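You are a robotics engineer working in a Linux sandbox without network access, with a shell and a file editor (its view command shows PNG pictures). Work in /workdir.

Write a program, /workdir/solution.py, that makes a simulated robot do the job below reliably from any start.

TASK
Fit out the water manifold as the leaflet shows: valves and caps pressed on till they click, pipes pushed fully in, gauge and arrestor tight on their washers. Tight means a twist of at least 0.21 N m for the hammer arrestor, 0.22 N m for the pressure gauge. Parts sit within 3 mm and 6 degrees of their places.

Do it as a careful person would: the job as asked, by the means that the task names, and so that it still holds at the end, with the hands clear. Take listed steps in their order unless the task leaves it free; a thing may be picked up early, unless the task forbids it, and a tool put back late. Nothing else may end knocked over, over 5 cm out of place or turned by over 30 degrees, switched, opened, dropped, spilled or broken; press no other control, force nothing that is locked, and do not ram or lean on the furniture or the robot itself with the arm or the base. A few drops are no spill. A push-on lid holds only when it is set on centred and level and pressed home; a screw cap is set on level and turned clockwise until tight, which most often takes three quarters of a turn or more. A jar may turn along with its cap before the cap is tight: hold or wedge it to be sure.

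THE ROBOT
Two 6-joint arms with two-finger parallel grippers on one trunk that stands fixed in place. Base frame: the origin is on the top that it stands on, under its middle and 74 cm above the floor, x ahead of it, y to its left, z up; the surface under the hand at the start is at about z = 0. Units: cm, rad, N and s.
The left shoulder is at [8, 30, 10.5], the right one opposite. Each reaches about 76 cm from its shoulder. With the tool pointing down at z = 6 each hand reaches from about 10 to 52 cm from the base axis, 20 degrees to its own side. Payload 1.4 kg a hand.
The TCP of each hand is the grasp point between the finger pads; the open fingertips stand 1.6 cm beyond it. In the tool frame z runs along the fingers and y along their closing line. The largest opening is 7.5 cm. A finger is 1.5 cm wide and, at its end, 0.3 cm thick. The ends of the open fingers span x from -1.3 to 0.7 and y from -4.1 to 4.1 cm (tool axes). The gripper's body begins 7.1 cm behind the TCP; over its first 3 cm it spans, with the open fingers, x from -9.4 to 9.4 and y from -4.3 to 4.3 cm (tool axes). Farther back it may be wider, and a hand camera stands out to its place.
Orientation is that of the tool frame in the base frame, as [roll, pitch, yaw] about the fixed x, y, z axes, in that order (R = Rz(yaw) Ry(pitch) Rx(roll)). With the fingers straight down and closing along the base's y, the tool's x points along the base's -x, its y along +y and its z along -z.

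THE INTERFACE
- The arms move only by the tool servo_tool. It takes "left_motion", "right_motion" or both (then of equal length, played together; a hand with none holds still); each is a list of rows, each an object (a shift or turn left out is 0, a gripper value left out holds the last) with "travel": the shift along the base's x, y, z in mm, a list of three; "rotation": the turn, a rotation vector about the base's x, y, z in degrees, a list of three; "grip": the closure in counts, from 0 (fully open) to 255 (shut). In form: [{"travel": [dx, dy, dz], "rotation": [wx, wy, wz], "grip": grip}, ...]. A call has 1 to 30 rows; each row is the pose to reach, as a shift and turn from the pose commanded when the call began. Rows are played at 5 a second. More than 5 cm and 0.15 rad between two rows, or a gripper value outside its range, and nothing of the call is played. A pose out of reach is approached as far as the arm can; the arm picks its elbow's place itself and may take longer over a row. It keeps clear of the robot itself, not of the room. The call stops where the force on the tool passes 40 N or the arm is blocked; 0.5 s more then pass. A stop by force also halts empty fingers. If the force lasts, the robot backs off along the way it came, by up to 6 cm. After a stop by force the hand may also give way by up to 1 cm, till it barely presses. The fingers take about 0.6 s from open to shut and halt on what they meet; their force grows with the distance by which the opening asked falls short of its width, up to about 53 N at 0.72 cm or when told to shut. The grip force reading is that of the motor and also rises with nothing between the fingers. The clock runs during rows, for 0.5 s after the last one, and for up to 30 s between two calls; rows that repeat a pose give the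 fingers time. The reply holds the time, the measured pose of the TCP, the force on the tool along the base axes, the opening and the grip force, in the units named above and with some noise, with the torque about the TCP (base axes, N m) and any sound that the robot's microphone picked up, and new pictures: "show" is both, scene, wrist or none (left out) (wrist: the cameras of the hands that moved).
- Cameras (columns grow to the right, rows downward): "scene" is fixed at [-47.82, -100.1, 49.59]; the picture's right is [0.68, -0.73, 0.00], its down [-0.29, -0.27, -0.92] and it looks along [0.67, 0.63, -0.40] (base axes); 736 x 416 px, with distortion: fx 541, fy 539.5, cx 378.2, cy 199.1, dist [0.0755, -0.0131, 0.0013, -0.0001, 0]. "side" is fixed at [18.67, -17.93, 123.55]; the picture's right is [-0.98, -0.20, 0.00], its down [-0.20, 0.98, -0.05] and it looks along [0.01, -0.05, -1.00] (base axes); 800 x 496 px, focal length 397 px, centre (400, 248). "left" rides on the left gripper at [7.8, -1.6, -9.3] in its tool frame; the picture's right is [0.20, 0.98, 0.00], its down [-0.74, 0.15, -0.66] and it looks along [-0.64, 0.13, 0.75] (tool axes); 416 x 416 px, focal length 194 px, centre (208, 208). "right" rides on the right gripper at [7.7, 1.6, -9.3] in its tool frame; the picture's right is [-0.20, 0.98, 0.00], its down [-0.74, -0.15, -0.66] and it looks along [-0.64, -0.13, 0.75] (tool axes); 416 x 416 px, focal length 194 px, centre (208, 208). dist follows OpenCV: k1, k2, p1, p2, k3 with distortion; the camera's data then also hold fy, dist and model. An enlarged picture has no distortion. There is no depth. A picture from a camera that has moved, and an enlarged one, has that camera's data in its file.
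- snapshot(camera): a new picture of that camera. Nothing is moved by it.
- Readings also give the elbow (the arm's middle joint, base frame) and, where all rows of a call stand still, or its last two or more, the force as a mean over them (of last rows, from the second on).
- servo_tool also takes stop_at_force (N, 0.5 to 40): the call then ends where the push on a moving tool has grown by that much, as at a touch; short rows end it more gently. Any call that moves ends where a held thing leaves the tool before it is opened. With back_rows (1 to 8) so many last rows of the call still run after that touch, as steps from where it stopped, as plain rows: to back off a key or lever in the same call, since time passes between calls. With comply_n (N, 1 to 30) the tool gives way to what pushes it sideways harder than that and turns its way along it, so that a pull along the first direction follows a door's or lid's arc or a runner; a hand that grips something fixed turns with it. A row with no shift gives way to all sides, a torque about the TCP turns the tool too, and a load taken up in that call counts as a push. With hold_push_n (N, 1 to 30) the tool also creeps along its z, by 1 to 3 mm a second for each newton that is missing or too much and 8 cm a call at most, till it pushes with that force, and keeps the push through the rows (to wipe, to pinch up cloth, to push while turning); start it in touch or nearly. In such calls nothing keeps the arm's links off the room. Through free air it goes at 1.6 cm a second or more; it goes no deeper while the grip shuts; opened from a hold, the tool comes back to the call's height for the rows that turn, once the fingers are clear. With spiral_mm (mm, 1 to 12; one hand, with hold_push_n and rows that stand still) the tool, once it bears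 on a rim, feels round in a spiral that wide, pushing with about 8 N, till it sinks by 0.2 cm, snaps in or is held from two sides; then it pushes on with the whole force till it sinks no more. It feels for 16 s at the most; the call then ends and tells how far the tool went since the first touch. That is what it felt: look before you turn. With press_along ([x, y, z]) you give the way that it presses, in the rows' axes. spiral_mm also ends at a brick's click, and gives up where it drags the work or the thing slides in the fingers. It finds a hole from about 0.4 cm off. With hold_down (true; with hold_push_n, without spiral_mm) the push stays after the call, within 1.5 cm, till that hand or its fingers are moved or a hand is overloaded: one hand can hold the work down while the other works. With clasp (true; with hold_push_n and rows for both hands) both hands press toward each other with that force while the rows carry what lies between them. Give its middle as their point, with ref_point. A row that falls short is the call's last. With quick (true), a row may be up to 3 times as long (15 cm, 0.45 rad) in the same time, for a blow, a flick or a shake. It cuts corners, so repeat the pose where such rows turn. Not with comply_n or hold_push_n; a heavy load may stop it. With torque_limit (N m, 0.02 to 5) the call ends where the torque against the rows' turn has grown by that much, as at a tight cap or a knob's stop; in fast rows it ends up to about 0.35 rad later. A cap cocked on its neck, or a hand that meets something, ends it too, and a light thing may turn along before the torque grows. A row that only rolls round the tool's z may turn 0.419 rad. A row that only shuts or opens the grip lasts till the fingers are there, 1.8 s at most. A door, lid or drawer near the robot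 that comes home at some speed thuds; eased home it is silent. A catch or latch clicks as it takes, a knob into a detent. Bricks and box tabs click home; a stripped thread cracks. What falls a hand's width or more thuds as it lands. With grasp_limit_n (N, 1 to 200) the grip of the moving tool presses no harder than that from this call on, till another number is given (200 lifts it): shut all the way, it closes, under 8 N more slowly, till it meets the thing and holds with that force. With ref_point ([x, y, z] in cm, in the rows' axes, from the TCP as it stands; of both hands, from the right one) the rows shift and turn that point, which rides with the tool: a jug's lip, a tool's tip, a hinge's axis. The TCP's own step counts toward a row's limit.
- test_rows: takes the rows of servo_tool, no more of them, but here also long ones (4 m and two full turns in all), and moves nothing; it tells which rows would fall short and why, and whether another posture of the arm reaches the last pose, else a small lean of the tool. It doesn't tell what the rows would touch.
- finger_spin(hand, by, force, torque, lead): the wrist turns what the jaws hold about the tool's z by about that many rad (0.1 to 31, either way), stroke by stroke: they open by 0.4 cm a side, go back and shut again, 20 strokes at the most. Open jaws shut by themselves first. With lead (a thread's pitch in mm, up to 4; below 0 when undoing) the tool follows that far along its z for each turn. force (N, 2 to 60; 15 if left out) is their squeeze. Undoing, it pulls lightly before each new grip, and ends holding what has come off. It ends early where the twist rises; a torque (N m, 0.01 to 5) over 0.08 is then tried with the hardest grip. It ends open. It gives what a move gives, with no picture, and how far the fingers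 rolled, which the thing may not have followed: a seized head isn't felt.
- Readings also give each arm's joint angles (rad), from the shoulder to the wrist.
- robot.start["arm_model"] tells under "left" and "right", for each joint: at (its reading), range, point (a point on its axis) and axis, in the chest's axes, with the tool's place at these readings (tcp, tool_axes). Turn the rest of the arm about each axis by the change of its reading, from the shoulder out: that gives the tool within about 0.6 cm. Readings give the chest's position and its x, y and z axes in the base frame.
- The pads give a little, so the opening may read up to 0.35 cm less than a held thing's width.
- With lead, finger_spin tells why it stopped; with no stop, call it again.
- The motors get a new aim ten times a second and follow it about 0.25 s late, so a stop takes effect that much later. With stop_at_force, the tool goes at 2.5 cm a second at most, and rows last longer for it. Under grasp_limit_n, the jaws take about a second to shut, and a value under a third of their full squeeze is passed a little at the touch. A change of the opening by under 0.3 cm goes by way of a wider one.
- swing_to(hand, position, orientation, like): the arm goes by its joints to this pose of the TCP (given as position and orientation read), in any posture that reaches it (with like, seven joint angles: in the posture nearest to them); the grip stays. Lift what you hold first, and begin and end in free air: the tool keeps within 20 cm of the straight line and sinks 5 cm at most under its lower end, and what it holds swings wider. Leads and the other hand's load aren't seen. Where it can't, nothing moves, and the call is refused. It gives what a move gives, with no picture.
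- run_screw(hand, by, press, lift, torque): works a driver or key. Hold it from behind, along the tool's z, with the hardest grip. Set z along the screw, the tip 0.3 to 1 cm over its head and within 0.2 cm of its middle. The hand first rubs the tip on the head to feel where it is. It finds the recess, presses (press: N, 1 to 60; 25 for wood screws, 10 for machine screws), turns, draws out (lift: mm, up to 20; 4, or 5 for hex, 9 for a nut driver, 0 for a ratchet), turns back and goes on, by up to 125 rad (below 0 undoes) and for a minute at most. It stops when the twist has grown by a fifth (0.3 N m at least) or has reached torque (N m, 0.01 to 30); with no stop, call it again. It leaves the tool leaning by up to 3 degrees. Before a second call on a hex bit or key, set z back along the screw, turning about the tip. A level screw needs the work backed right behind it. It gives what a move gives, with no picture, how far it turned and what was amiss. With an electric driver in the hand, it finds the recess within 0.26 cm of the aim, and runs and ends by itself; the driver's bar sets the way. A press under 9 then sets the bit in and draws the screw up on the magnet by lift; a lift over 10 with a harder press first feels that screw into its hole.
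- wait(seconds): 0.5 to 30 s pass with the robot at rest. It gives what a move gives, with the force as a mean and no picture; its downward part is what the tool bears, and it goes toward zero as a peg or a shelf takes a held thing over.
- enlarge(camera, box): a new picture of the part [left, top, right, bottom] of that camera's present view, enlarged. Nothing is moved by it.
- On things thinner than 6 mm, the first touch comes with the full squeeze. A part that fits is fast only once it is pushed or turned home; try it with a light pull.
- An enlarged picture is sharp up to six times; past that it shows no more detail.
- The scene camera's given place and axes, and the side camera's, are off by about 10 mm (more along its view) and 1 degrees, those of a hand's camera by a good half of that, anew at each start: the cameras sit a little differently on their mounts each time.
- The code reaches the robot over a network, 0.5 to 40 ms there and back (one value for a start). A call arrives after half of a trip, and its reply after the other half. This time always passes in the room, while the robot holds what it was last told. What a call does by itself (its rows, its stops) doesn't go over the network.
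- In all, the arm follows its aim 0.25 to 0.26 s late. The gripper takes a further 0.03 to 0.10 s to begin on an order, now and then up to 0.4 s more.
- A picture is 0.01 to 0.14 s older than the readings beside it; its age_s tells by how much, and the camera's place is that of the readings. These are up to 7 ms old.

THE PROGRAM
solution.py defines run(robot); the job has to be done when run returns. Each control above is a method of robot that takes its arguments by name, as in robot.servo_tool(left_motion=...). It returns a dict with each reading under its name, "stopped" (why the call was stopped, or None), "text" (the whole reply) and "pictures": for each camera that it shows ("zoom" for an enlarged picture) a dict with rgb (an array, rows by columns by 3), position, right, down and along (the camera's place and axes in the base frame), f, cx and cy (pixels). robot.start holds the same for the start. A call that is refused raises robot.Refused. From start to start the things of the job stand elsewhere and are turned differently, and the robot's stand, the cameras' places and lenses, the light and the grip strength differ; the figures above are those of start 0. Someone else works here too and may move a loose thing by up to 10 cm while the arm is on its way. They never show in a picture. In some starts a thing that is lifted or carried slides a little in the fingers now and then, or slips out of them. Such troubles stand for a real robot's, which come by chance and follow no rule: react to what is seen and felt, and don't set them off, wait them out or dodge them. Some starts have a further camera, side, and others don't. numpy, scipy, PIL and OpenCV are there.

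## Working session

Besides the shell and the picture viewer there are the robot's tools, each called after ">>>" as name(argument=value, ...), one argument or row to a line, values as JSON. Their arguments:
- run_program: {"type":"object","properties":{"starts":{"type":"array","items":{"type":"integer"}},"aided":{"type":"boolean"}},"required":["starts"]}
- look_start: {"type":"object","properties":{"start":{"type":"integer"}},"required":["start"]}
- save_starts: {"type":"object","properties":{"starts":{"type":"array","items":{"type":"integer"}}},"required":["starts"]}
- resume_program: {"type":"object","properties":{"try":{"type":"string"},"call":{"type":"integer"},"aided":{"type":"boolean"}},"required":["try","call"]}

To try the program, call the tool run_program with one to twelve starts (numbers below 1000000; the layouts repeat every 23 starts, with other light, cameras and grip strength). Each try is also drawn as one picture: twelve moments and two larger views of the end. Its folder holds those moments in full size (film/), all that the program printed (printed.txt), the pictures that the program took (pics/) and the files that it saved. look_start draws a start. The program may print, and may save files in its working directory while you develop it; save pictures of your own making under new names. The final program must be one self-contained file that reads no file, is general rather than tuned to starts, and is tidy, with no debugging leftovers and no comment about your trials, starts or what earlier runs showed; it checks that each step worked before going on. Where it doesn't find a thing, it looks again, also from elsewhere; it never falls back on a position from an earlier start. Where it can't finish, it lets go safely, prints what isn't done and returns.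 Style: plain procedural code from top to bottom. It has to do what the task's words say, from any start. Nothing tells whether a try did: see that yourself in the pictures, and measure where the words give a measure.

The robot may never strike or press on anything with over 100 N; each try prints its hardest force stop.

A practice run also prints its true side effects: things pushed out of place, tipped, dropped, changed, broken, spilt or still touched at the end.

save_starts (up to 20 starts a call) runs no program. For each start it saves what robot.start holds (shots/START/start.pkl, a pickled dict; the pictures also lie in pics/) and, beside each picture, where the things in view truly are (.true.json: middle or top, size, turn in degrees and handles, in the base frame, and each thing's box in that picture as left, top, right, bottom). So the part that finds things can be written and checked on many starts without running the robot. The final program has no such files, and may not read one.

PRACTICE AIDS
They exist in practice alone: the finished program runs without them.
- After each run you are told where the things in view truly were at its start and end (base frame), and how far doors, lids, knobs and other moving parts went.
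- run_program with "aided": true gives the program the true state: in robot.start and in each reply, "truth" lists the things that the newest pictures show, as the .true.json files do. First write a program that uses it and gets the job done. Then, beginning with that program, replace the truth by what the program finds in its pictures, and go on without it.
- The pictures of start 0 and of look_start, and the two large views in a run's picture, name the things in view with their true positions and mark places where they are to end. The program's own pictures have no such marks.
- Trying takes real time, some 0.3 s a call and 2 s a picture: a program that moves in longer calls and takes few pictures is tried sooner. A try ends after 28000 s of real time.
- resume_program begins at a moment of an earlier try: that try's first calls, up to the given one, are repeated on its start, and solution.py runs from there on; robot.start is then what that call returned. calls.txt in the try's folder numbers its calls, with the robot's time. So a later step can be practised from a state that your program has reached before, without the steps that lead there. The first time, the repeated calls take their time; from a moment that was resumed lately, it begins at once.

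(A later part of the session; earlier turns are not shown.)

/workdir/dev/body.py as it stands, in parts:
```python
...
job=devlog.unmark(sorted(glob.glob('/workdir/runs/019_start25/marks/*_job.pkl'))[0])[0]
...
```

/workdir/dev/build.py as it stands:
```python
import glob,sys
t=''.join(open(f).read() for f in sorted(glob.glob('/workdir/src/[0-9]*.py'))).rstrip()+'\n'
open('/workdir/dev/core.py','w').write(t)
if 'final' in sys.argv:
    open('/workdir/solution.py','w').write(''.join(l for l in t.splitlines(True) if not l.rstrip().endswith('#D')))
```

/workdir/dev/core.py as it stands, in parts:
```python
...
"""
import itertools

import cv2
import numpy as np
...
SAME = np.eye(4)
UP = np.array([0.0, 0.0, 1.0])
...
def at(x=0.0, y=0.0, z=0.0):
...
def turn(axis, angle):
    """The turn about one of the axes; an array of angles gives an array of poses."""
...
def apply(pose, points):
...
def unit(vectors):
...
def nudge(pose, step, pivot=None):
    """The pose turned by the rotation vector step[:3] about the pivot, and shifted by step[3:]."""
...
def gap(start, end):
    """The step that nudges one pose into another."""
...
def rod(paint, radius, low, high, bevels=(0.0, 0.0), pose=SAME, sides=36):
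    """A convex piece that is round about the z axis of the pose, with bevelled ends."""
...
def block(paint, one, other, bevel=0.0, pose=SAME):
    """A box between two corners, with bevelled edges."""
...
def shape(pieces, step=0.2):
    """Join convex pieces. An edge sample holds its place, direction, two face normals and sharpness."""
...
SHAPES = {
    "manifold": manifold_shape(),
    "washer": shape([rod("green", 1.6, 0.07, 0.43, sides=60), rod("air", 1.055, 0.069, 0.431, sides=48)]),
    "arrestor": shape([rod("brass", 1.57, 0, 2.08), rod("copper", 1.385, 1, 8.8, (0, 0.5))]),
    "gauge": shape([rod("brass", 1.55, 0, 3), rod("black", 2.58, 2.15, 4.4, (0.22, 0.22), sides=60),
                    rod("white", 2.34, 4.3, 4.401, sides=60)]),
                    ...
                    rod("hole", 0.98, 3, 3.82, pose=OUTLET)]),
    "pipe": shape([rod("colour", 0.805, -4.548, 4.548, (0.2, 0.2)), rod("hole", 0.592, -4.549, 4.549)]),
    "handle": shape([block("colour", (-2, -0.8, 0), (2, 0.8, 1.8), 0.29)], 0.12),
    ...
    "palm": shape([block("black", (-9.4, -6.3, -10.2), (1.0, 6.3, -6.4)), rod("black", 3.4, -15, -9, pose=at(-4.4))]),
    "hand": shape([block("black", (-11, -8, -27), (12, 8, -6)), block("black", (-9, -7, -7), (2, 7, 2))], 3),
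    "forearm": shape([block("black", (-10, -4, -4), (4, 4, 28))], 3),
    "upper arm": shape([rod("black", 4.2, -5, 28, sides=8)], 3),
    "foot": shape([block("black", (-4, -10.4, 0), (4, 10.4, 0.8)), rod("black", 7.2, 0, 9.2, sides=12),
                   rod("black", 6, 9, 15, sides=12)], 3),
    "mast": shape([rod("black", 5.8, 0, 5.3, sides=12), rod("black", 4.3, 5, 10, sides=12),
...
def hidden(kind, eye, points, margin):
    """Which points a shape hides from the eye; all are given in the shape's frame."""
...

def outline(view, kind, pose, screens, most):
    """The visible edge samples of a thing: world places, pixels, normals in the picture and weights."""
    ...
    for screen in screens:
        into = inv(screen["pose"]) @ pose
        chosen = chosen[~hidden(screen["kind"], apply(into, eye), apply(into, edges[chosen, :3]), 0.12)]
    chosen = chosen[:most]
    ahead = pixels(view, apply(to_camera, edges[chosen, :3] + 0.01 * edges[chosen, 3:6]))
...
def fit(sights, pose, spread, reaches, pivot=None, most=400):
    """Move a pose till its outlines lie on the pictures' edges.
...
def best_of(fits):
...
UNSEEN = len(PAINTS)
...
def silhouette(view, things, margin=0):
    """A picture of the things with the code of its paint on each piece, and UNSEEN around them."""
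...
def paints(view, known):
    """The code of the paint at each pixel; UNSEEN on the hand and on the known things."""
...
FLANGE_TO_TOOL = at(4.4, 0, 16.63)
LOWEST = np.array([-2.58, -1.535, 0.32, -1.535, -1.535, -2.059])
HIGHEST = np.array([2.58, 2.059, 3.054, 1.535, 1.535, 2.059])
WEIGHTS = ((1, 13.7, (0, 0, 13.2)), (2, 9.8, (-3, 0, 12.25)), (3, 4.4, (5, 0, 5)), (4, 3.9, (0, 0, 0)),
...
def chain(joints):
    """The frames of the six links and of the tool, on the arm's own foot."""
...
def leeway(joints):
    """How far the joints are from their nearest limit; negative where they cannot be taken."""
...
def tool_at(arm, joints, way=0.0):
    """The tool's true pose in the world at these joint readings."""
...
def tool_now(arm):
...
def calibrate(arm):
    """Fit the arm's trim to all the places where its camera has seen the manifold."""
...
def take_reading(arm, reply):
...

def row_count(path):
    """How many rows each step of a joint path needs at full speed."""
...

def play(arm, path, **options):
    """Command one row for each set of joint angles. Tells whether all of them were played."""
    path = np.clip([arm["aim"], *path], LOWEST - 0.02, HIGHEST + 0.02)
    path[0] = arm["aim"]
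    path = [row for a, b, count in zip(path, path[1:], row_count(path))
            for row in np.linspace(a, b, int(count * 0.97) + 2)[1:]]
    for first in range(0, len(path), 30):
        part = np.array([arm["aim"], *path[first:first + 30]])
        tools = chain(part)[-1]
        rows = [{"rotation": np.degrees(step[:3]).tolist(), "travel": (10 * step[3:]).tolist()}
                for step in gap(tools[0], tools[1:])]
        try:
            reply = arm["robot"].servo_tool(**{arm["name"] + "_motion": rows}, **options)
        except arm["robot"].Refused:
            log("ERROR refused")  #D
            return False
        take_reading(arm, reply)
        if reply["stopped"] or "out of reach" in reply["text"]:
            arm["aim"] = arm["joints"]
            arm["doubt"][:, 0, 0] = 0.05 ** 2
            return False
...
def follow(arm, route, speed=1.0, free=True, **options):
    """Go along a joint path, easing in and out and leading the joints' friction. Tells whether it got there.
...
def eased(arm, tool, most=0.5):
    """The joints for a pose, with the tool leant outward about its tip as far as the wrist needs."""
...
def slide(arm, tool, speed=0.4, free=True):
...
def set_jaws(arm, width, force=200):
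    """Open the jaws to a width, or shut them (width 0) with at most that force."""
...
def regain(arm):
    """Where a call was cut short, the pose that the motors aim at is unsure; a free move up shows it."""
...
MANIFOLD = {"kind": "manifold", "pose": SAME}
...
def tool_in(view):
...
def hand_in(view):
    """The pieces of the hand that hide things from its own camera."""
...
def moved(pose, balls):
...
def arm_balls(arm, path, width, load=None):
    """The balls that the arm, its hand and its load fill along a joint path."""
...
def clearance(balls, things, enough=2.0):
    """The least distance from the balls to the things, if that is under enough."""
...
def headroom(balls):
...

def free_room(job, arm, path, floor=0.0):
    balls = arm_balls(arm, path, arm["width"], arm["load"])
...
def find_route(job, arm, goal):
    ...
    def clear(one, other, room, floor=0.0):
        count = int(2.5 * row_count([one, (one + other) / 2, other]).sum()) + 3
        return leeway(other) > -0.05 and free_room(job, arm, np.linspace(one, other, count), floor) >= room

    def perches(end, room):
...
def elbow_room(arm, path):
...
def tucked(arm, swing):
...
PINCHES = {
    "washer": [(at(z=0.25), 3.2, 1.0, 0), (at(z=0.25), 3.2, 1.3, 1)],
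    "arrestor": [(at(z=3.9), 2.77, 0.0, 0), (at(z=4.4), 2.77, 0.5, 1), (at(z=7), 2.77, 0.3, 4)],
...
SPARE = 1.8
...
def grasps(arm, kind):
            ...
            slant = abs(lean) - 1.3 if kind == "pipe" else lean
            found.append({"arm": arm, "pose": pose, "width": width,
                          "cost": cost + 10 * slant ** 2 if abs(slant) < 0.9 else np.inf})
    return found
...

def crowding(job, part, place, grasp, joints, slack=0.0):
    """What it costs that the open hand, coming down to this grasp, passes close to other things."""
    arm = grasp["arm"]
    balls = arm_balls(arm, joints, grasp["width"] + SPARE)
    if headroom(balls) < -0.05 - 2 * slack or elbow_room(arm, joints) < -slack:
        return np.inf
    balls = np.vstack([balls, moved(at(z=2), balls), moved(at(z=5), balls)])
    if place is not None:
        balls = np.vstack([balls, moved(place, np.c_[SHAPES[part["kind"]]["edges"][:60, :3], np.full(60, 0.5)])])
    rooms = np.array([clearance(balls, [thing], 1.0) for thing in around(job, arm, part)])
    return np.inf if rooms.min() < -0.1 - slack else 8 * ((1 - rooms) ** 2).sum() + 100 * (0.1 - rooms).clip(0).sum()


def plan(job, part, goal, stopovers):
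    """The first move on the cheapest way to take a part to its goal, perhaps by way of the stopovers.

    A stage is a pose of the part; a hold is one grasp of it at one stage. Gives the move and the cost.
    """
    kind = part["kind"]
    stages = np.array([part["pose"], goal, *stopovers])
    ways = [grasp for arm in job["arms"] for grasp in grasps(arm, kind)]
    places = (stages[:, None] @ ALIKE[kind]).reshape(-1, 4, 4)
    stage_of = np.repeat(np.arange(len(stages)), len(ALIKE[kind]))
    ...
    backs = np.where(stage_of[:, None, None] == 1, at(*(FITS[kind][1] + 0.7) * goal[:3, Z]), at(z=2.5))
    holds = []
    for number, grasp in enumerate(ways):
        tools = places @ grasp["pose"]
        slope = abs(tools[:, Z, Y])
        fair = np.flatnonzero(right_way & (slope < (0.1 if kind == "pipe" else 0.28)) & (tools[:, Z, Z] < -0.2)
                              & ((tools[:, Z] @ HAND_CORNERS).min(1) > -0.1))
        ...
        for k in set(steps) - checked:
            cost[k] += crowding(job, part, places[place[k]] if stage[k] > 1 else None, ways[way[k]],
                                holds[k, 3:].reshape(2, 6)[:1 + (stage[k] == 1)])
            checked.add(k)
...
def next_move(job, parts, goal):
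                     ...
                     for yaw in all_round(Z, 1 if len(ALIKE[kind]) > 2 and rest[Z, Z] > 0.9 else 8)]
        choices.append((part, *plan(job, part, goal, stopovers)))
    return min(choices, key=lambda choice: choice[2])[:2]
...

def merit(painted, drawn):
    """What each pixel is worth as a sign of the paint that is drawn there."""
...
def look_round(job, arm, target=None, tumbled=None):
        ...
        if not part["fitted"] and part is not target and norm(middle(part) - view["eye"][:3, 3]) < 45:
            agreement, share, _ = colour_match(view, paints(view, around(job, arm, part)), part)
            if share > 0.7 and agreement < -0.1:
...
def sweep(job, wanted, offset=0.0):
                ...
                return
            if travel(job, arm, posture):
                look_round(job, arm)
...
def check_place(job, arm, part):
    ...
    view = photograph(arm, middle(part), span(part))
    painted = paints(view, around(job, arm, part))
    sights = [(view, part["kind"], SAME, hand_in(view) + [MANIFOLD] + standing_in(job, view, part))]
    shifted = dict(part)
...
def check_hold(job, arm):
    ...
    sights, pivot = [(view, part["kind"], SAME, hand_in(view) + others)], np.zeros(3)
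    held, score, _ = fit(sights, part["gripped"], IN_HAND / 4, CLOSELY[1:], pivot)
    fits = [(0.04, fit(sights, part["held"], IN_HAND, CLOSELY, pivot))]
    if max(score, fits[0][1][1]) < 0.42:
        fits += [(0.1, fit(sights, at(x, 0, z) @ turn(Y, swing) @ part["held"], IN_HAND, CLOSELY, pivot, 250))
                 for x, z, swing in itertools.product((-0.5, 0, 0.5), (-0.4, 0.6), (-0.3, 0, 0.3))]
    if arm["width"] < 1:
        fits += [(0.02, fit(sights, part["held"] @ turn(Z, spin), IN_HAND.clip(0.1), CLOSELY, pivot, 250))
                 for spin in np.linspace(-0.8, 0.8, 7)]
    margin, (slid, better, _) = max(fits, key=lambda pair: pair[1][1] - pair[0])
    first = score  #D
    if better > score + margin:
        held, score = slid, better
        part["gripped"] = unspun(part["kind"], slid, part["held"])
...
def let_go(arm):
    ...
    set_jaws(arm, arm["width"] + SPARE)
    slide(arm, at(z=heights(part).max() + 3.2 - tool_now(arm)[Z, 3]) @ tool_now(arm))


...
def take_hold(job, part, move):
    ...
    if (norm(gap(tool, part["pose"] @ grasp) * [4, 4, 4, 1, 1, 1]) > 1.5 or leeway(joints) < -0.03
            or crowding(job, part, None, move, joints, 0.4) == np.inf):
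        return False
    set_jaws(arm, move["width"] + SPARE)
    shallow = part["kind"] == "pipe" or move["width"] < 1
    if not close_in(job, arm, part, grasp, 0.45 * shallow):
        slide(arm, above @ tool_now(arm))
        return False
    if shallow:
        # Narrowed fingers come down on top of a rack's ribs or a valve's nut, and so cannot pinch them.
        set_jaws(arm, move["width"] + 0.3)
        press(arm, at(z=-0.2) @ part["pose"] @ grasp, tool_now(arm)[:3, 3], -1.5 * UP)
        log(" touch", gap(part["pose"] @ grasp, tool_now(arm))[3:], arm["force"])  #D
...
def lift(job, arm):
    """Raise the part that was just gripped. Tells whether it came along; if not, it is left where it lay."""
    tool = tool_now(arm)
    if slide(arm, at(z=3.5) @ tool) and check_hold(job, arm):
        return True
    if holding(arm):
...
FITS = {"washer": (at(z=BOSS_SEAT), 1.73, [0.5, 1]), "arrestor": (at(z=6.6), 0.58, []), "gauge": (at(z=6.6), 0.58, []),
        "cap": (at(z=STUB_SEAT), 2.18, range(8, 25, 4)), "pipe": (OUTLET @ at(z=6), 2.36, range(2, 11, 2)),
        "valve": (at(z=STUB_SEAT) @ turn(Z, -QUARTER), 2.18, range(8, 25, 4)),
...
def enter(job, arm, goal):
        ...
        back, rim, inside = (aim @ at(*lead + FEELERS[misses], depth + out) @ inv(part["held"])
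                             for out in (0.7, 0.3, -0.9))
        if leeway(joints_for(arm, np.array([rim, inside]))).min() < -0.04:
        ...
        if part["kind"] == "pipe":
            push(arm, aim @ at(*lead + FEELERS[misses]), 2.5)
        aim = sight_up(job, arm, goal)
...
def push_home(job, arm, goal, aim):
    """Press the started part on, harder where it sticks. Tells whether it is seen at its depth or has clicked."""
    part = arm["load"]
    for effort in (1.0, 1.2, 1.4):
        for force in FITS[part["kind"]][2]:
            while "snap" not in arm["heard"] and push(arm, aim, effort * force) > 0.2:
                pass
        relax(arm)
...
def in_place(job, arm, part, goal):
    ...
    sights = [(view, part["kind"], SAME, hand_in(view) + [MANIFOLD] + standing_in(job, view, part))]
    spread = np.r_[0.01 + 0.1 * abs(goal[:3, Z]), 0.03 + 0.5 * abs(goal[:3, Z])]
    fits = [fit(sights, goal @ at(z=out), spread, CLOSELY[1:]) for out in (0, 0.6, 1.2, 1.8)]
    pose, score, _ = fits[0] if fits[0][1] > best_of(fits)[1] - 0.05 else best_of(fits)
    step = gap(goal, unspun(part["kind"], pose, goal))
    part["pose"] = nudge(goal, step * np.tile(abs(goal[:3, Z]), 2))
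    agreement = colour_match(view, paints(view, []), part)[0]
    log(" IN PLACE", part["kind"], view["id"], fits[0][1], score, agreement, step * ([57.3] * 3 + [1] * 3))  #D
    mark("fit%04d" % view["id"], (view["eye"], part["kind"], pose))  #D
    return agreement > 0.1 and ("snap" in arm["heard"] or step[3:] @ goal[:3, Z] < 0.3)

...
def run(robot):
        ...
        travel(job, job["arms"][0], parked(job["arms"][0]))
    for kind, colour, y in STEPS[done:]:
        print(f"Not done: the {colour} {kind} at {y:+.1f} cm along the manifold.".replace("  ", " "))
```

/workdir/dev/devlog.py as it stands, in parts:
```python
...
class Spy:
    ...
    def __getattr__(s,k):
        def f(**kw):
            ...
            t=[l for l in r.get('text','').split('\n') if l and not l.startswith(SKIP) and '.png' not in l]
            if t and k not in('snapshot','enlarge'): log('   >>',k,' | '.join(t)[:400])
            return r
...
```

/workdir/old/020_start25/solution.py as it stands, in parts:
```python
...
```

View /workdir/v/a.png

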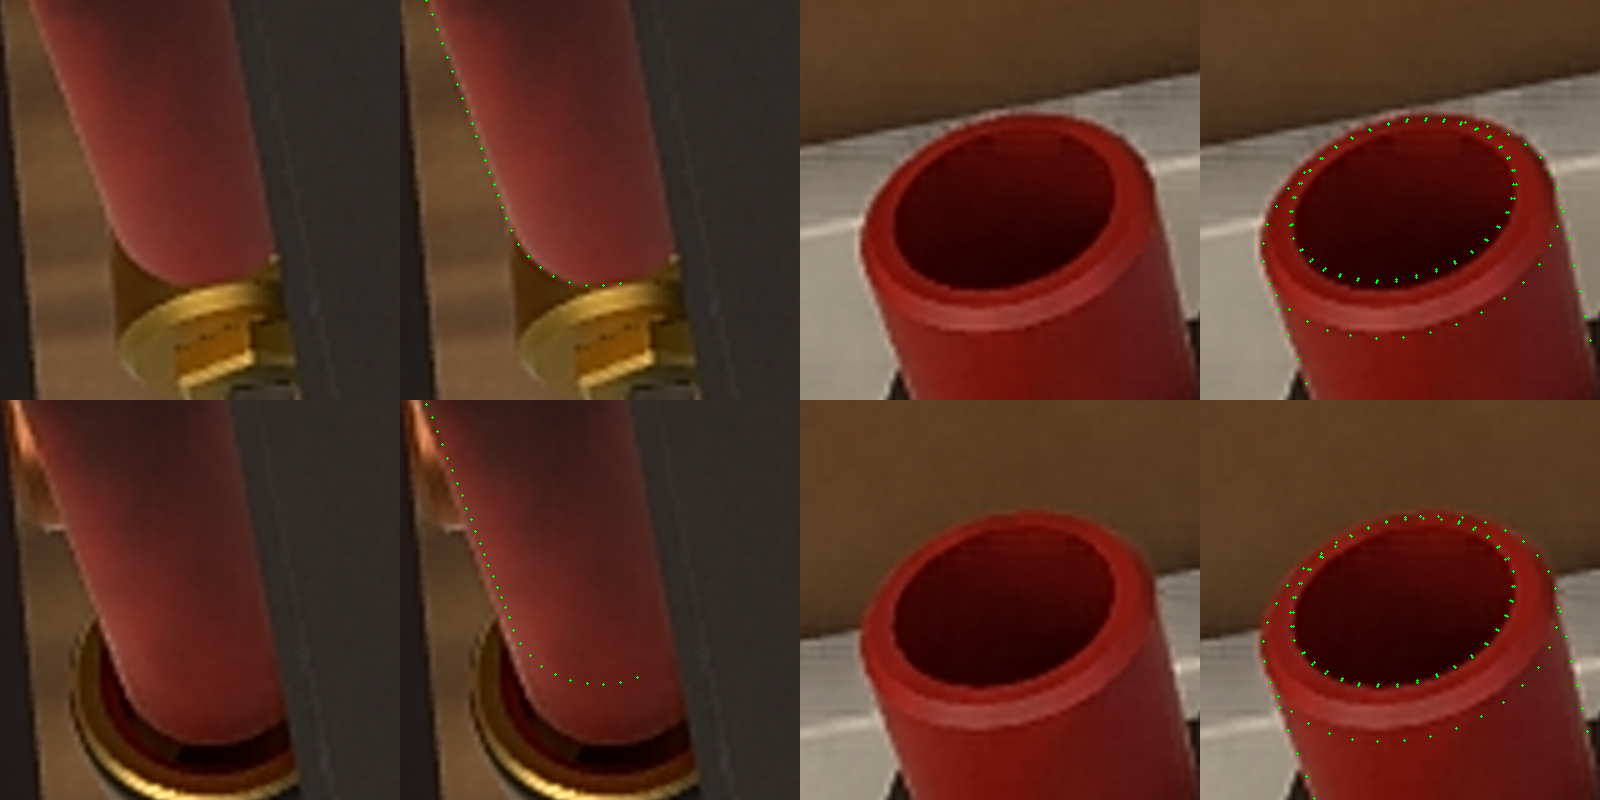

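```bash
cd /workdir && python - <<'EOF'
import sys; sys.path.insert(0,'dev')
from ed import *
sub(20,'rod("colour", 0.805, -4.548, 4.548, (0.2, 0.2)), rod("hole", 0.592, -4.549, 4.549)','rod("colour", 0.8, -4.5, 4.5, (0.1, 0.1)), rod("hole", 0.6, -4.501, 4.501)')
sub(80,'OUTLET @ at(z=6), 2.36','OUTLET @ at(z=5.95), 2.36')
EOF
python dev/build.py; cat > dev/hold.py <<'EOF'
import sys,re; sys.path.insert(0,'/workdir/dev')
from show import *
def seqs(run,kind):
    for d in sorted(glob.glob(f'/workdir/runs/{run}_start*')):
        cur=[]; goal=None
        for l in open(d+'/log.txt'):
            w=l.split()
            if len(w)<4: continue
            if w[2]=='STEP': y=float(w[-1])
            if w[2]=='shut': cur=[]
            if w[2]=='check_hold' and w[3]==kind: cur.append(int(w[4]))
            if w[2]=='IN' and w[4]==kind and cur:
                f=glob.glob(f'{d}/marks/*_fit{cur[-1]+1:04d}m.pkl')
                if f:
                    eye,_,p=devlog.unmark(f[0]); v=view(d,cur[-1]+1)
                    yield d,cur,inv(p)@eye@inv(v['camera']),at(y=y,z=-.02)@FITS['valve'][0]@FITS[kind][0]
                cur=[]
if __name__=='__main__':
  kind=sys.argv[2]; R=[]
  for d,ids,tool,goal in seqs(sys.argv[1],kind):
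    H=[devlog.unmark(glob.glob(f'{d}/marks/*_hold{i:04d}.pkl')[0]) for i in ids]; g=H[0][0]['held']
    row=[g]
    for div in (6,3,1):
      for k in (1,-2):
        v=view(d,ids[k]); v['eye']=v['camera']
        row.append(fit([(v,kind,SAME,hand_in(v)+H[k][1])],g,IN_HAND/div,CLOSELY,np.zeros(3))[0])
    R.append([np.r_[offset(H[0][0],tool@h,goal),np.degrees((inv(goal)@tool@h)[:2,2])] for h in row])
  R=np.array(R); print(len(R))
  for k in range(R.shape[1]): print(k,np.median(R[:,k],0),R[:,k].std(0),abs(R[:,k]).max(0))
  print(R[:,3,0].round(2))
EOF
python dev/hold.py 019 pipe; python dev/hold.py 019 handle
```

```text
26
0 [ 0.01  0.05  0.01 -0.11  0.44] [0.04 0.1  0.11 0.55 0.95] [0.13 0.26 0.25 1.41 2.73]
1 [-0.01  0.06 -0.03  0.18  0.81] [0.04 0.08 0.1  0.49 0.9 ] [0.07 0.26 0.33 1.   2.62]
2 [-0.01  0.09 -0.02  0.14  0.37] [0.04 0.12 0.1  0.54 0.89] [0.12 0.28 0.32 0.95 1.85]
3 [-0.01  0.05 -0.03  0.23  0.68] [0.04 0.08 0.09 0.47 0.75] [0.07 0.27 0.32 0.88 1.56]
4 [-0.02  0.12 -0.04  0.22  0.25] [0.05 0.12 0.09 0.55 0.97] [0.14 0.36 0.32 1.18 1.54]
5 [-0.    0.03 -0.05  0.23  0.23] [0.06 0.14 0.1  0.64 0.86] [0.21 0.38 0.32 1.57 2.17]
6 [ 0.    0.07 -0.04  0.12  0.52] [0.05 0.16 0.1  0.52 1.2 ] [0.12 0.34 0.31 1.16 1.96]
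[ 0.04 -0.06 -0.01 -0.03 -0.02 -0.   -0.02  0.05 -0.01 -0.04 -0.02 -0.04  0.01  0.07 -0.03 -0.01  0.05 -0.   -0.02  0.05  0.    0.03  0.   -0.05 -0.06  0.01]
12
0 [-0.01 -0.01 -0.11 -0.18 -0.08] [0.07 0.02 0.11 0.49 0.71] [0.19 0.04 0.28 0.77 0.95]
1 [-0.02 -0.02 -0.07  0.12 -0.07] [0.07 0.03 0.06 0.35 0.7 ] [0.16 0.05 0.15 0.84 1.08]
2 [-0.03 -0.02 -0.06  0.06 -0.07] [0.07 0.03 0.06 0.34 0.73] [0.16 0.05 0.15 0.72 1.09]
3 [-0.   -0.02 -0.07  0.15 -0.2 ] [0.06 0.03 0.03 0.76 0.61] [0.14 0.05 0.11 2.57 0.99]
4 [-0.02 -0.02 -0.07  0.12 -0.21] [0.06 0.03 0.03 0.69 0.65] [0.15 0.06 0.12 2.39 1.03]
5 [ 0.02 -0.02 -0.09  0.07 -0.08] [0.07 0.04 0.04 0.32 0.39] [0.14 0.12 0.2  0.65 1.04]
6 [ 0.   -0.02 -0.09  0.13 -0.22] [0.07 0.03 0.03 0.55 0.43] [0.15 0.07 0.13 1.61 0.82]
[ 0.04  0.06 -0.04 -0.07  0.02  0.05 -0.14 -0.04 -0.11  0.01 -0.   -0.01]
```

```bash
cd /workdir
cat > /tmp/e3.py <<'EOF'
import sys; sys.path.insert(0,'dev')
from ed import *
sub(10,'import itertools\n','import itertools\nimport re\n')
sub(40,'[-2.58, -1.535, 0.32, -1.535, -1.535, -2.059]','[-2.56, -1.515, 0.32, -1.515, -1.515, -2.04]')
sub(40,'[2.58, 2.059, 3.054, 1.535, 1.535, 2.059]','[2.56, 2.04, 3.03, 1.515, 1.515, 2.04]')
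sub(40,'''def play(arm''','''def rows_for(arm, path):
    """The rows that take the tool from its commanded pose along a joint path."""
    tools = chain(np.array([arm["aim"], *path]))[-1]
    return {arm["name"] + "_motion": [{"rotation": np.degrees(step[:3]).tolist(), "travel": (10 * step[3:]).tolist()}
                                      for step in gap(tools[0], tools[1:])]}


def play(arm''')
put(40,'''
def play(arm, path, **options):
    """Command one row for each set of joint angles. Tells whether all of them were played."""
    path = np.array([arm["aim"], *np.clip(path, LOWEST - 0.015, HIGHEST + 0.015)])
    path = [row for a, b, count in zip(path, path[1:], row_count(path))
            for row in np.linspace(a, b, int(count * 0.97) + 2)[1:]]
    for first in range(0, len(path), 30):
        try:
            reply = arm["robot"].servo_tool(**rows_for(arm, path[first:first + 30]), **options)
        except arm["robot"].Refused:
            log("ERROR refused")  #D
            return False
        take_reading(arm, reply)
        if reply["stopped"] or "out of reach" in reply["text"]:
            arm["aim"] = arm["joints"]
            arm["doubt"][:, 0, 0] = 0.05 ** 2
            return False
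        arm["aim"] = path[first:first + 30][-1]
    return True
''')
sub(40,'''def row_count(path):''','''def in_reach(arm, path):
    """Ask the robot whether it would take these postures; it keeps a margin of its own from its body."""
    hub = np.r_[path[0][0], tucked(arm, 0)[1:5], path[0][5]]
    way_in = [*np.linspace(arm["aim"], hub, 6)[1:], *np.linspace(hub, path[0], 5)[1:-1]]
    try:
        text = arm["robot"].test_rows(**rows_for(arm, [*way_in, *path]))["text"]
    except arm["robot"].Refused:
        return False
    short = re.search(r"fall short: row (\\d+, )*(\\d+)", text)
    return not short or int(short[2]) <= len(way_in) or "other arm" in text


def row_count(path):''')
cut(60,'around')
sub(60,'def free_room(','''def body(job, arm):
    """The robot's own pieces that an arm can meet while the other arm is parked."""
    base = nudge(arm["stand"], arm["trim"][:6]) @ inv(arm["foot"])
    pieces = [("mast", SAME)] + [("foot", each["foot"]) for each in job["arms"]]
    for other in job["arms"]:
        if other is not arm:
            frames = other["foot"] @ chain(parked(other))
            pieces += [("parked upper arm", frames[1]), ("parked forearm", frames[2]), ("parked hand", frames[-1])]
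    return [{"kind": kind, "pose": base @ pose} for kind, pose in pieces]


def around(job, arm, *but):
    """All that an arm can meet, except its own load and the things named."""
    left_out = [id(thing) for thing in (*but, arm["load"])]
    return [thing for thing in job["fixtures"] + job["parts"] if id(thing) not in left_out] + body(job, arm)


def permitted(job, arm, path):
    """Whether the robot would take these postures, which it is asked where they come near its body."""
    room = min(clearance(arm_balls(arm, path, 7.5), body(job, arm), 5), elbow_room(arm, path) + 3)
    return room >= 5 or in_reach(arm, path)


def free_room(''')
sub(20,'"hand": shape','"parked hand": shape')
sub(20,'''    "forearm": shape([block("black", (-10, -4, -4), (4, 4, 28))], 3),
    "upper arm": shape([rod("black", 4.2, -5, 28, sides=8)], 3),''','''    "parked forearm": shape([block("black", (-11, -5, -6), (5, 5, 28))], 3),
    "parked upper arm": shape([rod("black", 5, -3, 31, sides=8)], 3),
    "upper arm": shape([rod("black", 3.6, -5, 28, sides=8)], 3),''')
sub(20,'rod("black", 7.2, 0, 9.2, sides=12),\n                   rod("black", 6, 9, 15, sides=12)','rod("black", 6.4, 0, 8, sides=12),\n                   rod("black", 5, 8, 15, sides=12)')
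sub(60,'''        return leeway(other) > -0.05 and free_room(job, arm, np.linspace(one, other, count), floor) >= room
''','''        return (leeway(other) > -0.05 and free_room(job, arm, np.linspace(one, other, count), floor) >= room
                and permitted(job, arm, np.linspace(one, other, min(count, 20))[1:]))
''')
put(60,'''
def go(job, arm, goal):
    """Take an arm to a posture round all that is in the way. Tells whether it got there."""
    for _ in range(2):
        regain(arm)
        route = find_route(job, arm, goal) if leeway(goal) > -0.02 and permitted(job, arm, [goal]) else None
        log(" travel", arm["name"], goal, route and row_count([arm["joints"], *route]))  #D
        if route is None:
            break
        if follow(arm, route, 0.8 if arm["load"] else 1.0):
            return True
        if arm["load"] and not holding(arm):
            break
    log("ERROR travel")  #D
    regain(arm)
    return False


def travel(job, arm, goal):
    """Take an arm to a posture, once the other arm is parked. Tells whether it got there."""
    out = [other for other in job["arms"] if other is not arm and abs(other["joints"] - parked(other)).max() > 0.2]
    return all(go(job, other, parked(other)) for other in out) and go(job, arm, goal)
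''')
sub(75,'            if travel(job, arm, posture):','            if free_room(job, arm, posture) > 1 and travel(job, arm, posture):')
put(65,'''
def crowding(job, part, place, grasp, joints, slack=0.0):
    """What it costs that the open hand, coming down to this grasp, is close to things or cannot see past them."""
    arm, things = grasp["arm"], around(job, grasp["arm"], part)
    balls = arm_balls(arm, joints, grasp["width"] + SPARE)
    if headroom(balls) < -0.12 - 2 * slack or elbow_room(arm, joints) < -slack:
        return np.inf
    out = way_out(place @ grasp["pose"])
    balls = np.vstack([balls, moved(at(*2 * out), balls), moved(at(*5 * out), balls)])
    rooms = np.array([clearance(balls, [thing], 1.0) for thing in things])
    above = eased(arm, at(*4.5 * out) @ tool_at(arm, joints[-1]))
    if rooms.min() < -0.1 - slack or leeway(above) < -0.02 or not permitted(job, arm, [above, *joints[::-1]]):
        return np.inf
    eye, points = (place @ grasp["pose"] @ arm["camera"])[:3, 3], apply(place, SHAPES[part["kind"]]["edges"][:40, :3])
    unseen = sum(hidden_by(thing, eye, points, 0.3).mean() for thing in things)
    return 8 * ((1 - rooms) ** 2).sum() + 100 * (0.1 - rooms).clip(0).sum() + 12 * unseen ** 2


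def way_out(tool):
    """The steepest way up that keeps both open fingers off what lies between them."""
    return unit(UP - tool[:3, Y] * tool[Z, Y])
''')
sub(65,'''            cost[k] += crowding(job, part, places[place[k]] if stage[k] > 1 else None, ways[way[k]],
                                holds[k, 3:].reshape(2, 6)[:1 + (stage[k] == 1)])''','''            postures = holds[k, 3:].reshape(2, 6)[:1 + (stage[k] == 1)]
            cost[k] += crowding(job, part, places[place[k]], ways[way[k]], postures)''')
sub(65,'''        choices.append((part, *plan(job, part, goal, stopovers)))''','''        balls, things = np.c_[SHAPES[kind]["edges"][:60, :3], np.ones(60)], around(job, job["arms"][0], part)
        stopovers = [place for place in stopovers if clearance(moved(place, balls), things) > 0]
        choices.append((part, *plan(job, part, goal, stopovers)))''')
sub(65,'''    holds = []
    for number''','''    steepest = np.where(stage_of == 1, 0.8, 0.1) if kind == "pipe" else 0.28
    holds = []
    for number''')
sub(65,'(slope < (0.1 if kind == "pipe" else 0.28))','(slope < steepest)')
sub(65,'(at(z=0.25), 3.2, 1.3, 1)]','(at(z=0.25), 3.2, 1.42, 3)]')
sub(30,'''def outline(''','''def hidden_by(thing, eye, points, margin):
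    into = inv(thing["pose"])
    return hidden(thing["kind"], apply(into, eye), apply(into, points), margin)


def outline(''')
sub(30,'''        into = inv(screen["pose"]) @ pose
        chosen = chosen[~hidden(screen["kind"], apply(into, eye), apply(into, edges[chosen, :3]), 0.12)]
''','''        chosen = chosen[~hidden_by(screen, view["eye"][:3, 3], apply(pose, edges[chosen, :3]), 0.12)]
''')
# handling
sub(78,'''    painted = paints(view, around(job, arm, part))
    sights''','''    painted = paints_about(job, arm, view, part)
    sights''')
sub(68,'colour_match(view, paints(view, around(job, arm, part)), part)','colour_match(view, paints_about(job, arm, view, part), part)')
sub(68,'''def merit(''','''def paints_about(job, arm, view, part):
    """The paints in a view with the other things left out, except those behind the part's expected place."""
    things, points = around(job, arm, part), apply(part["pose"], SHAPES[part["kind"]]["edges"][:40, :3])
    before = [thing for thing in things if hidden_by(thing, view["eye"][:3, 3], points, 0).mean() > 0.2]
    return np.where(silhouette(view, [part]) == UNSEEN, paints(view, things), paints(view, before))


def merit(''')
sub(78,'''    held, score, _ = fit(sights, part["gripped"], IN_HAND / 4, CLOSELY[1:], pivot)
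    fits = [(0.04, fit(sights, part["held"], IN_HAND, CLOSELY, pivot))]
    if max(score, fits[0][1][1]) < 0.42:
        fits += [(0.1, fit(sights, at(x, 0, z) @ turn(Y, swing) @ part["held"], IN_HAND, CLOSELY, pivot, 250))
                 for x, z, swing in itertools.product((-0.5, 0, 0.5), (-0.4, 0.6), (-0.3, 0, 0.3))]
    if arm["width"] < 1:
        fits += [(0.02, fit(sights, part["held"] @ turn(Z, spin), IN_HAND.clip(0.1), CLOSELY, pivot, 250))
                 for spin in np.linspace(-0.8, 0.8, 7)]
    margin, (slid, better, _) = max(fits, key=lambda pair: pair[1][1] - pair[0])
    first = score  #D
    if better > score + margin:
''','''    held, score, _ = best_of(fit(sights, part["gripped"], IN_HAND / 3.5, CLOSELY[skip:], pivot) for skip in (0, 2))
    fits = [fit(sights, part["held"], IN_HAND, CLOSELY, pivot)]
    if max(score, fits[0][1]) < 0.42:
        fits += [fit(sights, at(x, 0, z) @ turn(Y, swing) @ part["held"], IN_HAND, CLOSELY, pivot, 250)
                 for x, z, swing in itertools.product((-0.5, 0, 0.5), (-0.4, 0.6), (-0.3, 0, 0.3))]
    if arm["width"] < 1:
        fits += [fit(sights, part["held"] @ turn(Z, spin), IN_HAND.clip(0.1), CLOSELY, pivot, 250)
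                 for spin in np.linspace(-0.8, 0.8, 7)]
    slid, better, _ = best_of(fits)
    first = score  #D
    if better > 1.25 * score:
''')
sub(78,'''    slide(arm, at(z=heights(part).max() + 3.2 - tool_now(arm)[Z, 3]) @ tool_now(arm))
''','''    tool = tool_now(arm)
    slide(arm, at(*way_out(tool) * (heights(part).max() + 3.2 - tool[Z, 3])) @ tool)
''')
sub(78,'crowding(job, part, None, move, joints, 0.4)','crowding(job, part, part["pose"], move, [joints], 0.4)')
sub(78,'''    shallow = part["kind"] == "pipe" or move["width"] < 1
''','''    flanked = part["kind"] == "pipe" or move["width"] < 1
    shallow = flanked or move["depth"] > 1.2
''')
sub(78,'''    if shallow:
        # Narrowed fingers come down on top of a rack's ribs or a valve's nut, and so cannot pinch them.
        set_jaws(arm, move["width"] + 0.3)
''','''    if flanked:
        # Narrowed fingers come down on top of a rack's ribs or a valve's nut, and so cannot pinch them.
        set_jaws(arm, move["width"] + 0.3)
    if shallow:
''')
sub(65,'"width": width,\n','"width": width, "depth": depth,\n')
# fix with the fitted parts
put(50,'''
def take_fix(arm, view, parts, free=True):
    """Correct the view's place by the manifold that it shows and, if the arm is free, its calibration too."""
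    screens = hand_in(view) + parts
    points = outline(view, "manifold", SAME, screens, 400)[0]
    if len(points) < 120:
        return False
    pivot, sights = points.mean(0), [(view, "manifold", SAME, screens)]
    for part in parts:
        if part["fitted"] and part["kind"] == "valve" and norm(middle(part) - view["eye"][:3, 3]) < 22:
            sights.append((view, "valve", part["pose"], [MANIFOLD] + [each for each in screens if each is not part]))
    pose, score, information = fit(sights, SAME, np.repeat([0.008, 0.25], 3), (12, 8, 5, 3, 3), pivot, 700)
    log("  fix", view["id"], len(points), round(score, 2), gap(at(*pivot), pose @ at(*pivot)) * ([57.3] * 3 + [1] * 3))  #D
    mark("fit%04dm" % view["id"], (view["eye"], "manifold", pose))  #D
    if score < 0.28:
        return False
    view["eye"] = inv(pose) @ view["eye"]
    if free:
        scatter = inv(information + 1e-3 * np.eye(6)) + np.diag(np.repeat([0.002, 0.05], 3) ** 2)
        arm["fixes"].append((view["joints"], view["way"], tool_in(view), pivot, np.linalg.cholesky(inv(scatter)).T))
        calibrate(arm)
    return True
''')
sub(80,'''    spread = np.r_[0.01 + 0.1 * abs(goal[:3, Z]), 0.03 + 0.5 * abs(goal[:3, Z])]
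    fits = [fit(sights, goal @ at(z=out), spread, CLOSELY[1:]) for out in (0, 0.6, 1.2, 1.8)]
    pose, score, _ = fits[0] if fits[0][1] > best_of(fits)[1] - 0.05 else best_of(fits)
    step = gap(goal, unspun(part["kind"], pose, goal))
    part["pose"] = nudge(goal, step * np.tile(abs(goal[:3, Z]), 2))
''','''    axis = abs(goal[:3, Z])
    fits = [fit(sights, goal @ at(z=out), np.r_[0.01 + 0.1 * axis, 0.05 + 0.5 * axis], CLOSELY) for out in (0, 0.6, 1.2, 1.8)]
    pose, score, _ = fits[0] if fits[0][1] > best_of(fits)[1] - 0.1 else best_of(fits)
    step = gap(goal, unspun(part["kind"], pose, goal))
    home = "snap" in arm["heard"] or step[3:] @ goal[:3, Z] < (0.18 if part["kind"] == "pipe" else 0.3)
    part["pose"] = nudge(goal, step * np.r_[axis, axis * (not home)])
''')
sub(80,'''    return agreement > 0.1 and ("snap" in arm["heard"] or step[3:] @ goal[:3, Z] < 0.3)''','''    return home and agreement > 0.1''')
sub(80,'''    for effort in (1.0, 1.2, 1.4):
        for force in FITS[part["kind"]][2]:
            while "snap" not in arm["heard"] and push(arm, aim, effort * force) > 0.2:
''','''    for effort, rocking in ((1.0, 0.0), (1.2, 1.5), (1.4, 2.5)):
        for force, aside in zip(FITS[part["kind"]][2], rocking * FEELERS[1:]):
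            while "snap" not in arm["heard"] and push(arm, aim @ at(*aside), effort * force) > 0.2:
''')
sub(80,'''on, harder where it sticks. Tells whether it is seen at its depth or has clicked."""''','''on, harder and rocking it where it sticks. Tells whether it went home."""''')
sub(80,'for out in (0.7, 0.3, -0.9))','for out in (0.7, 0.3, -0.3 if part["kind"] == "pipe" else -0.9))')
sub(80,'FEELERS[misses]), 2.5)','FEELERS[misses]), 3)')
sub(90,'''    for kind, colour, y in STEPS[done:]:
        print(f"Not done: the {colour} {kind} at {y:+.1f} cm along the manifold.".replace("  ", " "))
''','''    if done < len(STEPS):
        print("Not fitted:", ", ".join(f"{colour} {kind}".strip() for kind, colour, _ in STEPS[done:]))
''')
sub('dev/devlog.py',"if t and k not in('snapshot','enlarge')","if t and k not in('snapshot','enlarge','test_rows')")
EOF
python /tmp/e3.py; python dev/build.py; grep -n "def true_parts" -A22 dev/ex.py | cut -c1-200; W=200 dev/lg 12 140 152 "guess|calib|fix"; tail -3 runs/020_start25/calls.txt; grep -h "IN PLACE valve" runs/019_*/log.txt | wc -l
```

```text
5:def true_parts(s,M=at(30,-30)):
6-    th={}
7-    for c in ('side','scene','left','right'):
8-        for t in json.load(open(f'/workdir/shots/{s}/pics/000_{c}.true.json'))['things']: th[tuple(t['centre'])]=t
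9-    o=[]
10-    for t in th.values():
11-        k=t['name'].split()[-1]; c=t['centre']; a=np.radians(t['yaw'])
12-        T=at(c[0],c[1],c[2]-t['size'][2]/2)@turn(Z,a)
13-        if k=='valve': T=T@at(y=1.2)
14-        if k=='pipe': T=at(*c)@turn(Z,a+np.pi/2)@turn(Y,np.pi/2)
15-        o.append(dict(kind=k,pose=inv(M)@T,colour=t['name'].split()[0]))
16-    return o
17-def setup(robot,s):
18-    arm=new_arm(robot,'right'); arm['stand']=inv(at(30,-30))@arm['foot']
19-    job=dict(arms=[arm],fixtures=[MANIFOLD],parts=true_parts(s))
20-    g,a={1:((17.6,-17.5),(46.6,-17.9)),2:((30.6,-58.3),(21.5,-8.0))}[s]
21-    job['parts']+=[dict(kind='gauge',pose=at(g[0]-30,g[1]+30)),dict(kind='arrestor',pose=at(a[0]-30,a[1]+30))]
22-    extra(job)
23-    follow(arm,[np.array([-1.2,-.1,1.6,1.3,0,0])])
24-    find_fingers(arm)
25-    for k,(y,h,sl) in enumerate([(-10,0,.2),(10,0,.2),(12,1.5,.6),(12,-1.5,.5),(-12,1.5,.5),(-15,-1.5,.6),(-15,0,.5),(0,0,.6),(18,0,.5),(15,3,.3)]):
26-        face(job,arm,(0,y,4),24,sl,h); v=photograph(arm)
27-        if k<3:
 141 157.4 check_place washer 87 0.675 0.993 [-0. 0. -0. -0.04 0.25 0.14] [-9.07 -33.35 1.39]
 143 161.1 follow 5 miss [4. -0. -5. 8. 4. 4.] way [0. 0. 1. -1. -0. 0.] lag [7. 8. 8. 4. 5. 2.] [0.1 0.4 1.3] 0.04
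 144 161.1 check_place washer 88 0.643 0.979 [-0.01 0. -0. 0.18 0.04 -0.] [-8.89 -33.31 1.39]
 144 161.1 close_in [0.07 -0.01 -0.19] [0.1 0.4 1.3]
 145 162.6 shut 3.02
 146 164.3 follow 5 miss [5. 18. -4. 1. -1. 0.] way [0. -1. -1. 1. -0. 0.] lag [7. 8. 8. 4. 5. 2.] [-0.1 -1.3 -2.8] -0.01
 147 164.3 check_hold washer 89 0.623 0.671 SLID [-0.12 0. -0. -0.02 -0.01 -0.23] [-0.1 -0. 1.21] 3.02
 147 164.3 travel right [0.76 0.37 1.43 1.36 -0. -0.34] [1.31 16.78 0.65]
 148 168.9 >> servo_tool heard: thud | stopped in row 18 (right hand): the held thing left the tool; the commanded pose is now the measured one
 149 170.6 follow 5 miss [-1. 8. 3. -4. 3. -2.] way [0. -1. -1. 1. 0. 0.] lag [7. 9. 8. 4. 5. 2.] [-0.1 0.7 -3.2] 0.02
 149 170.6 ERROR travel
 149 170.6 ASIDE
 152 175.1 follow 5 miss [7. 3. -9. 5. 3. 3.] way [0. -1. -0. -0. 0. 0.] lag [7. 9. 8. 4. 5. 2.] [-0.4 0.1 -0.7] 0.03
279 50.8 s test_rows
280 50.9 s test_rows
281 50.9 s test_rows
32
```

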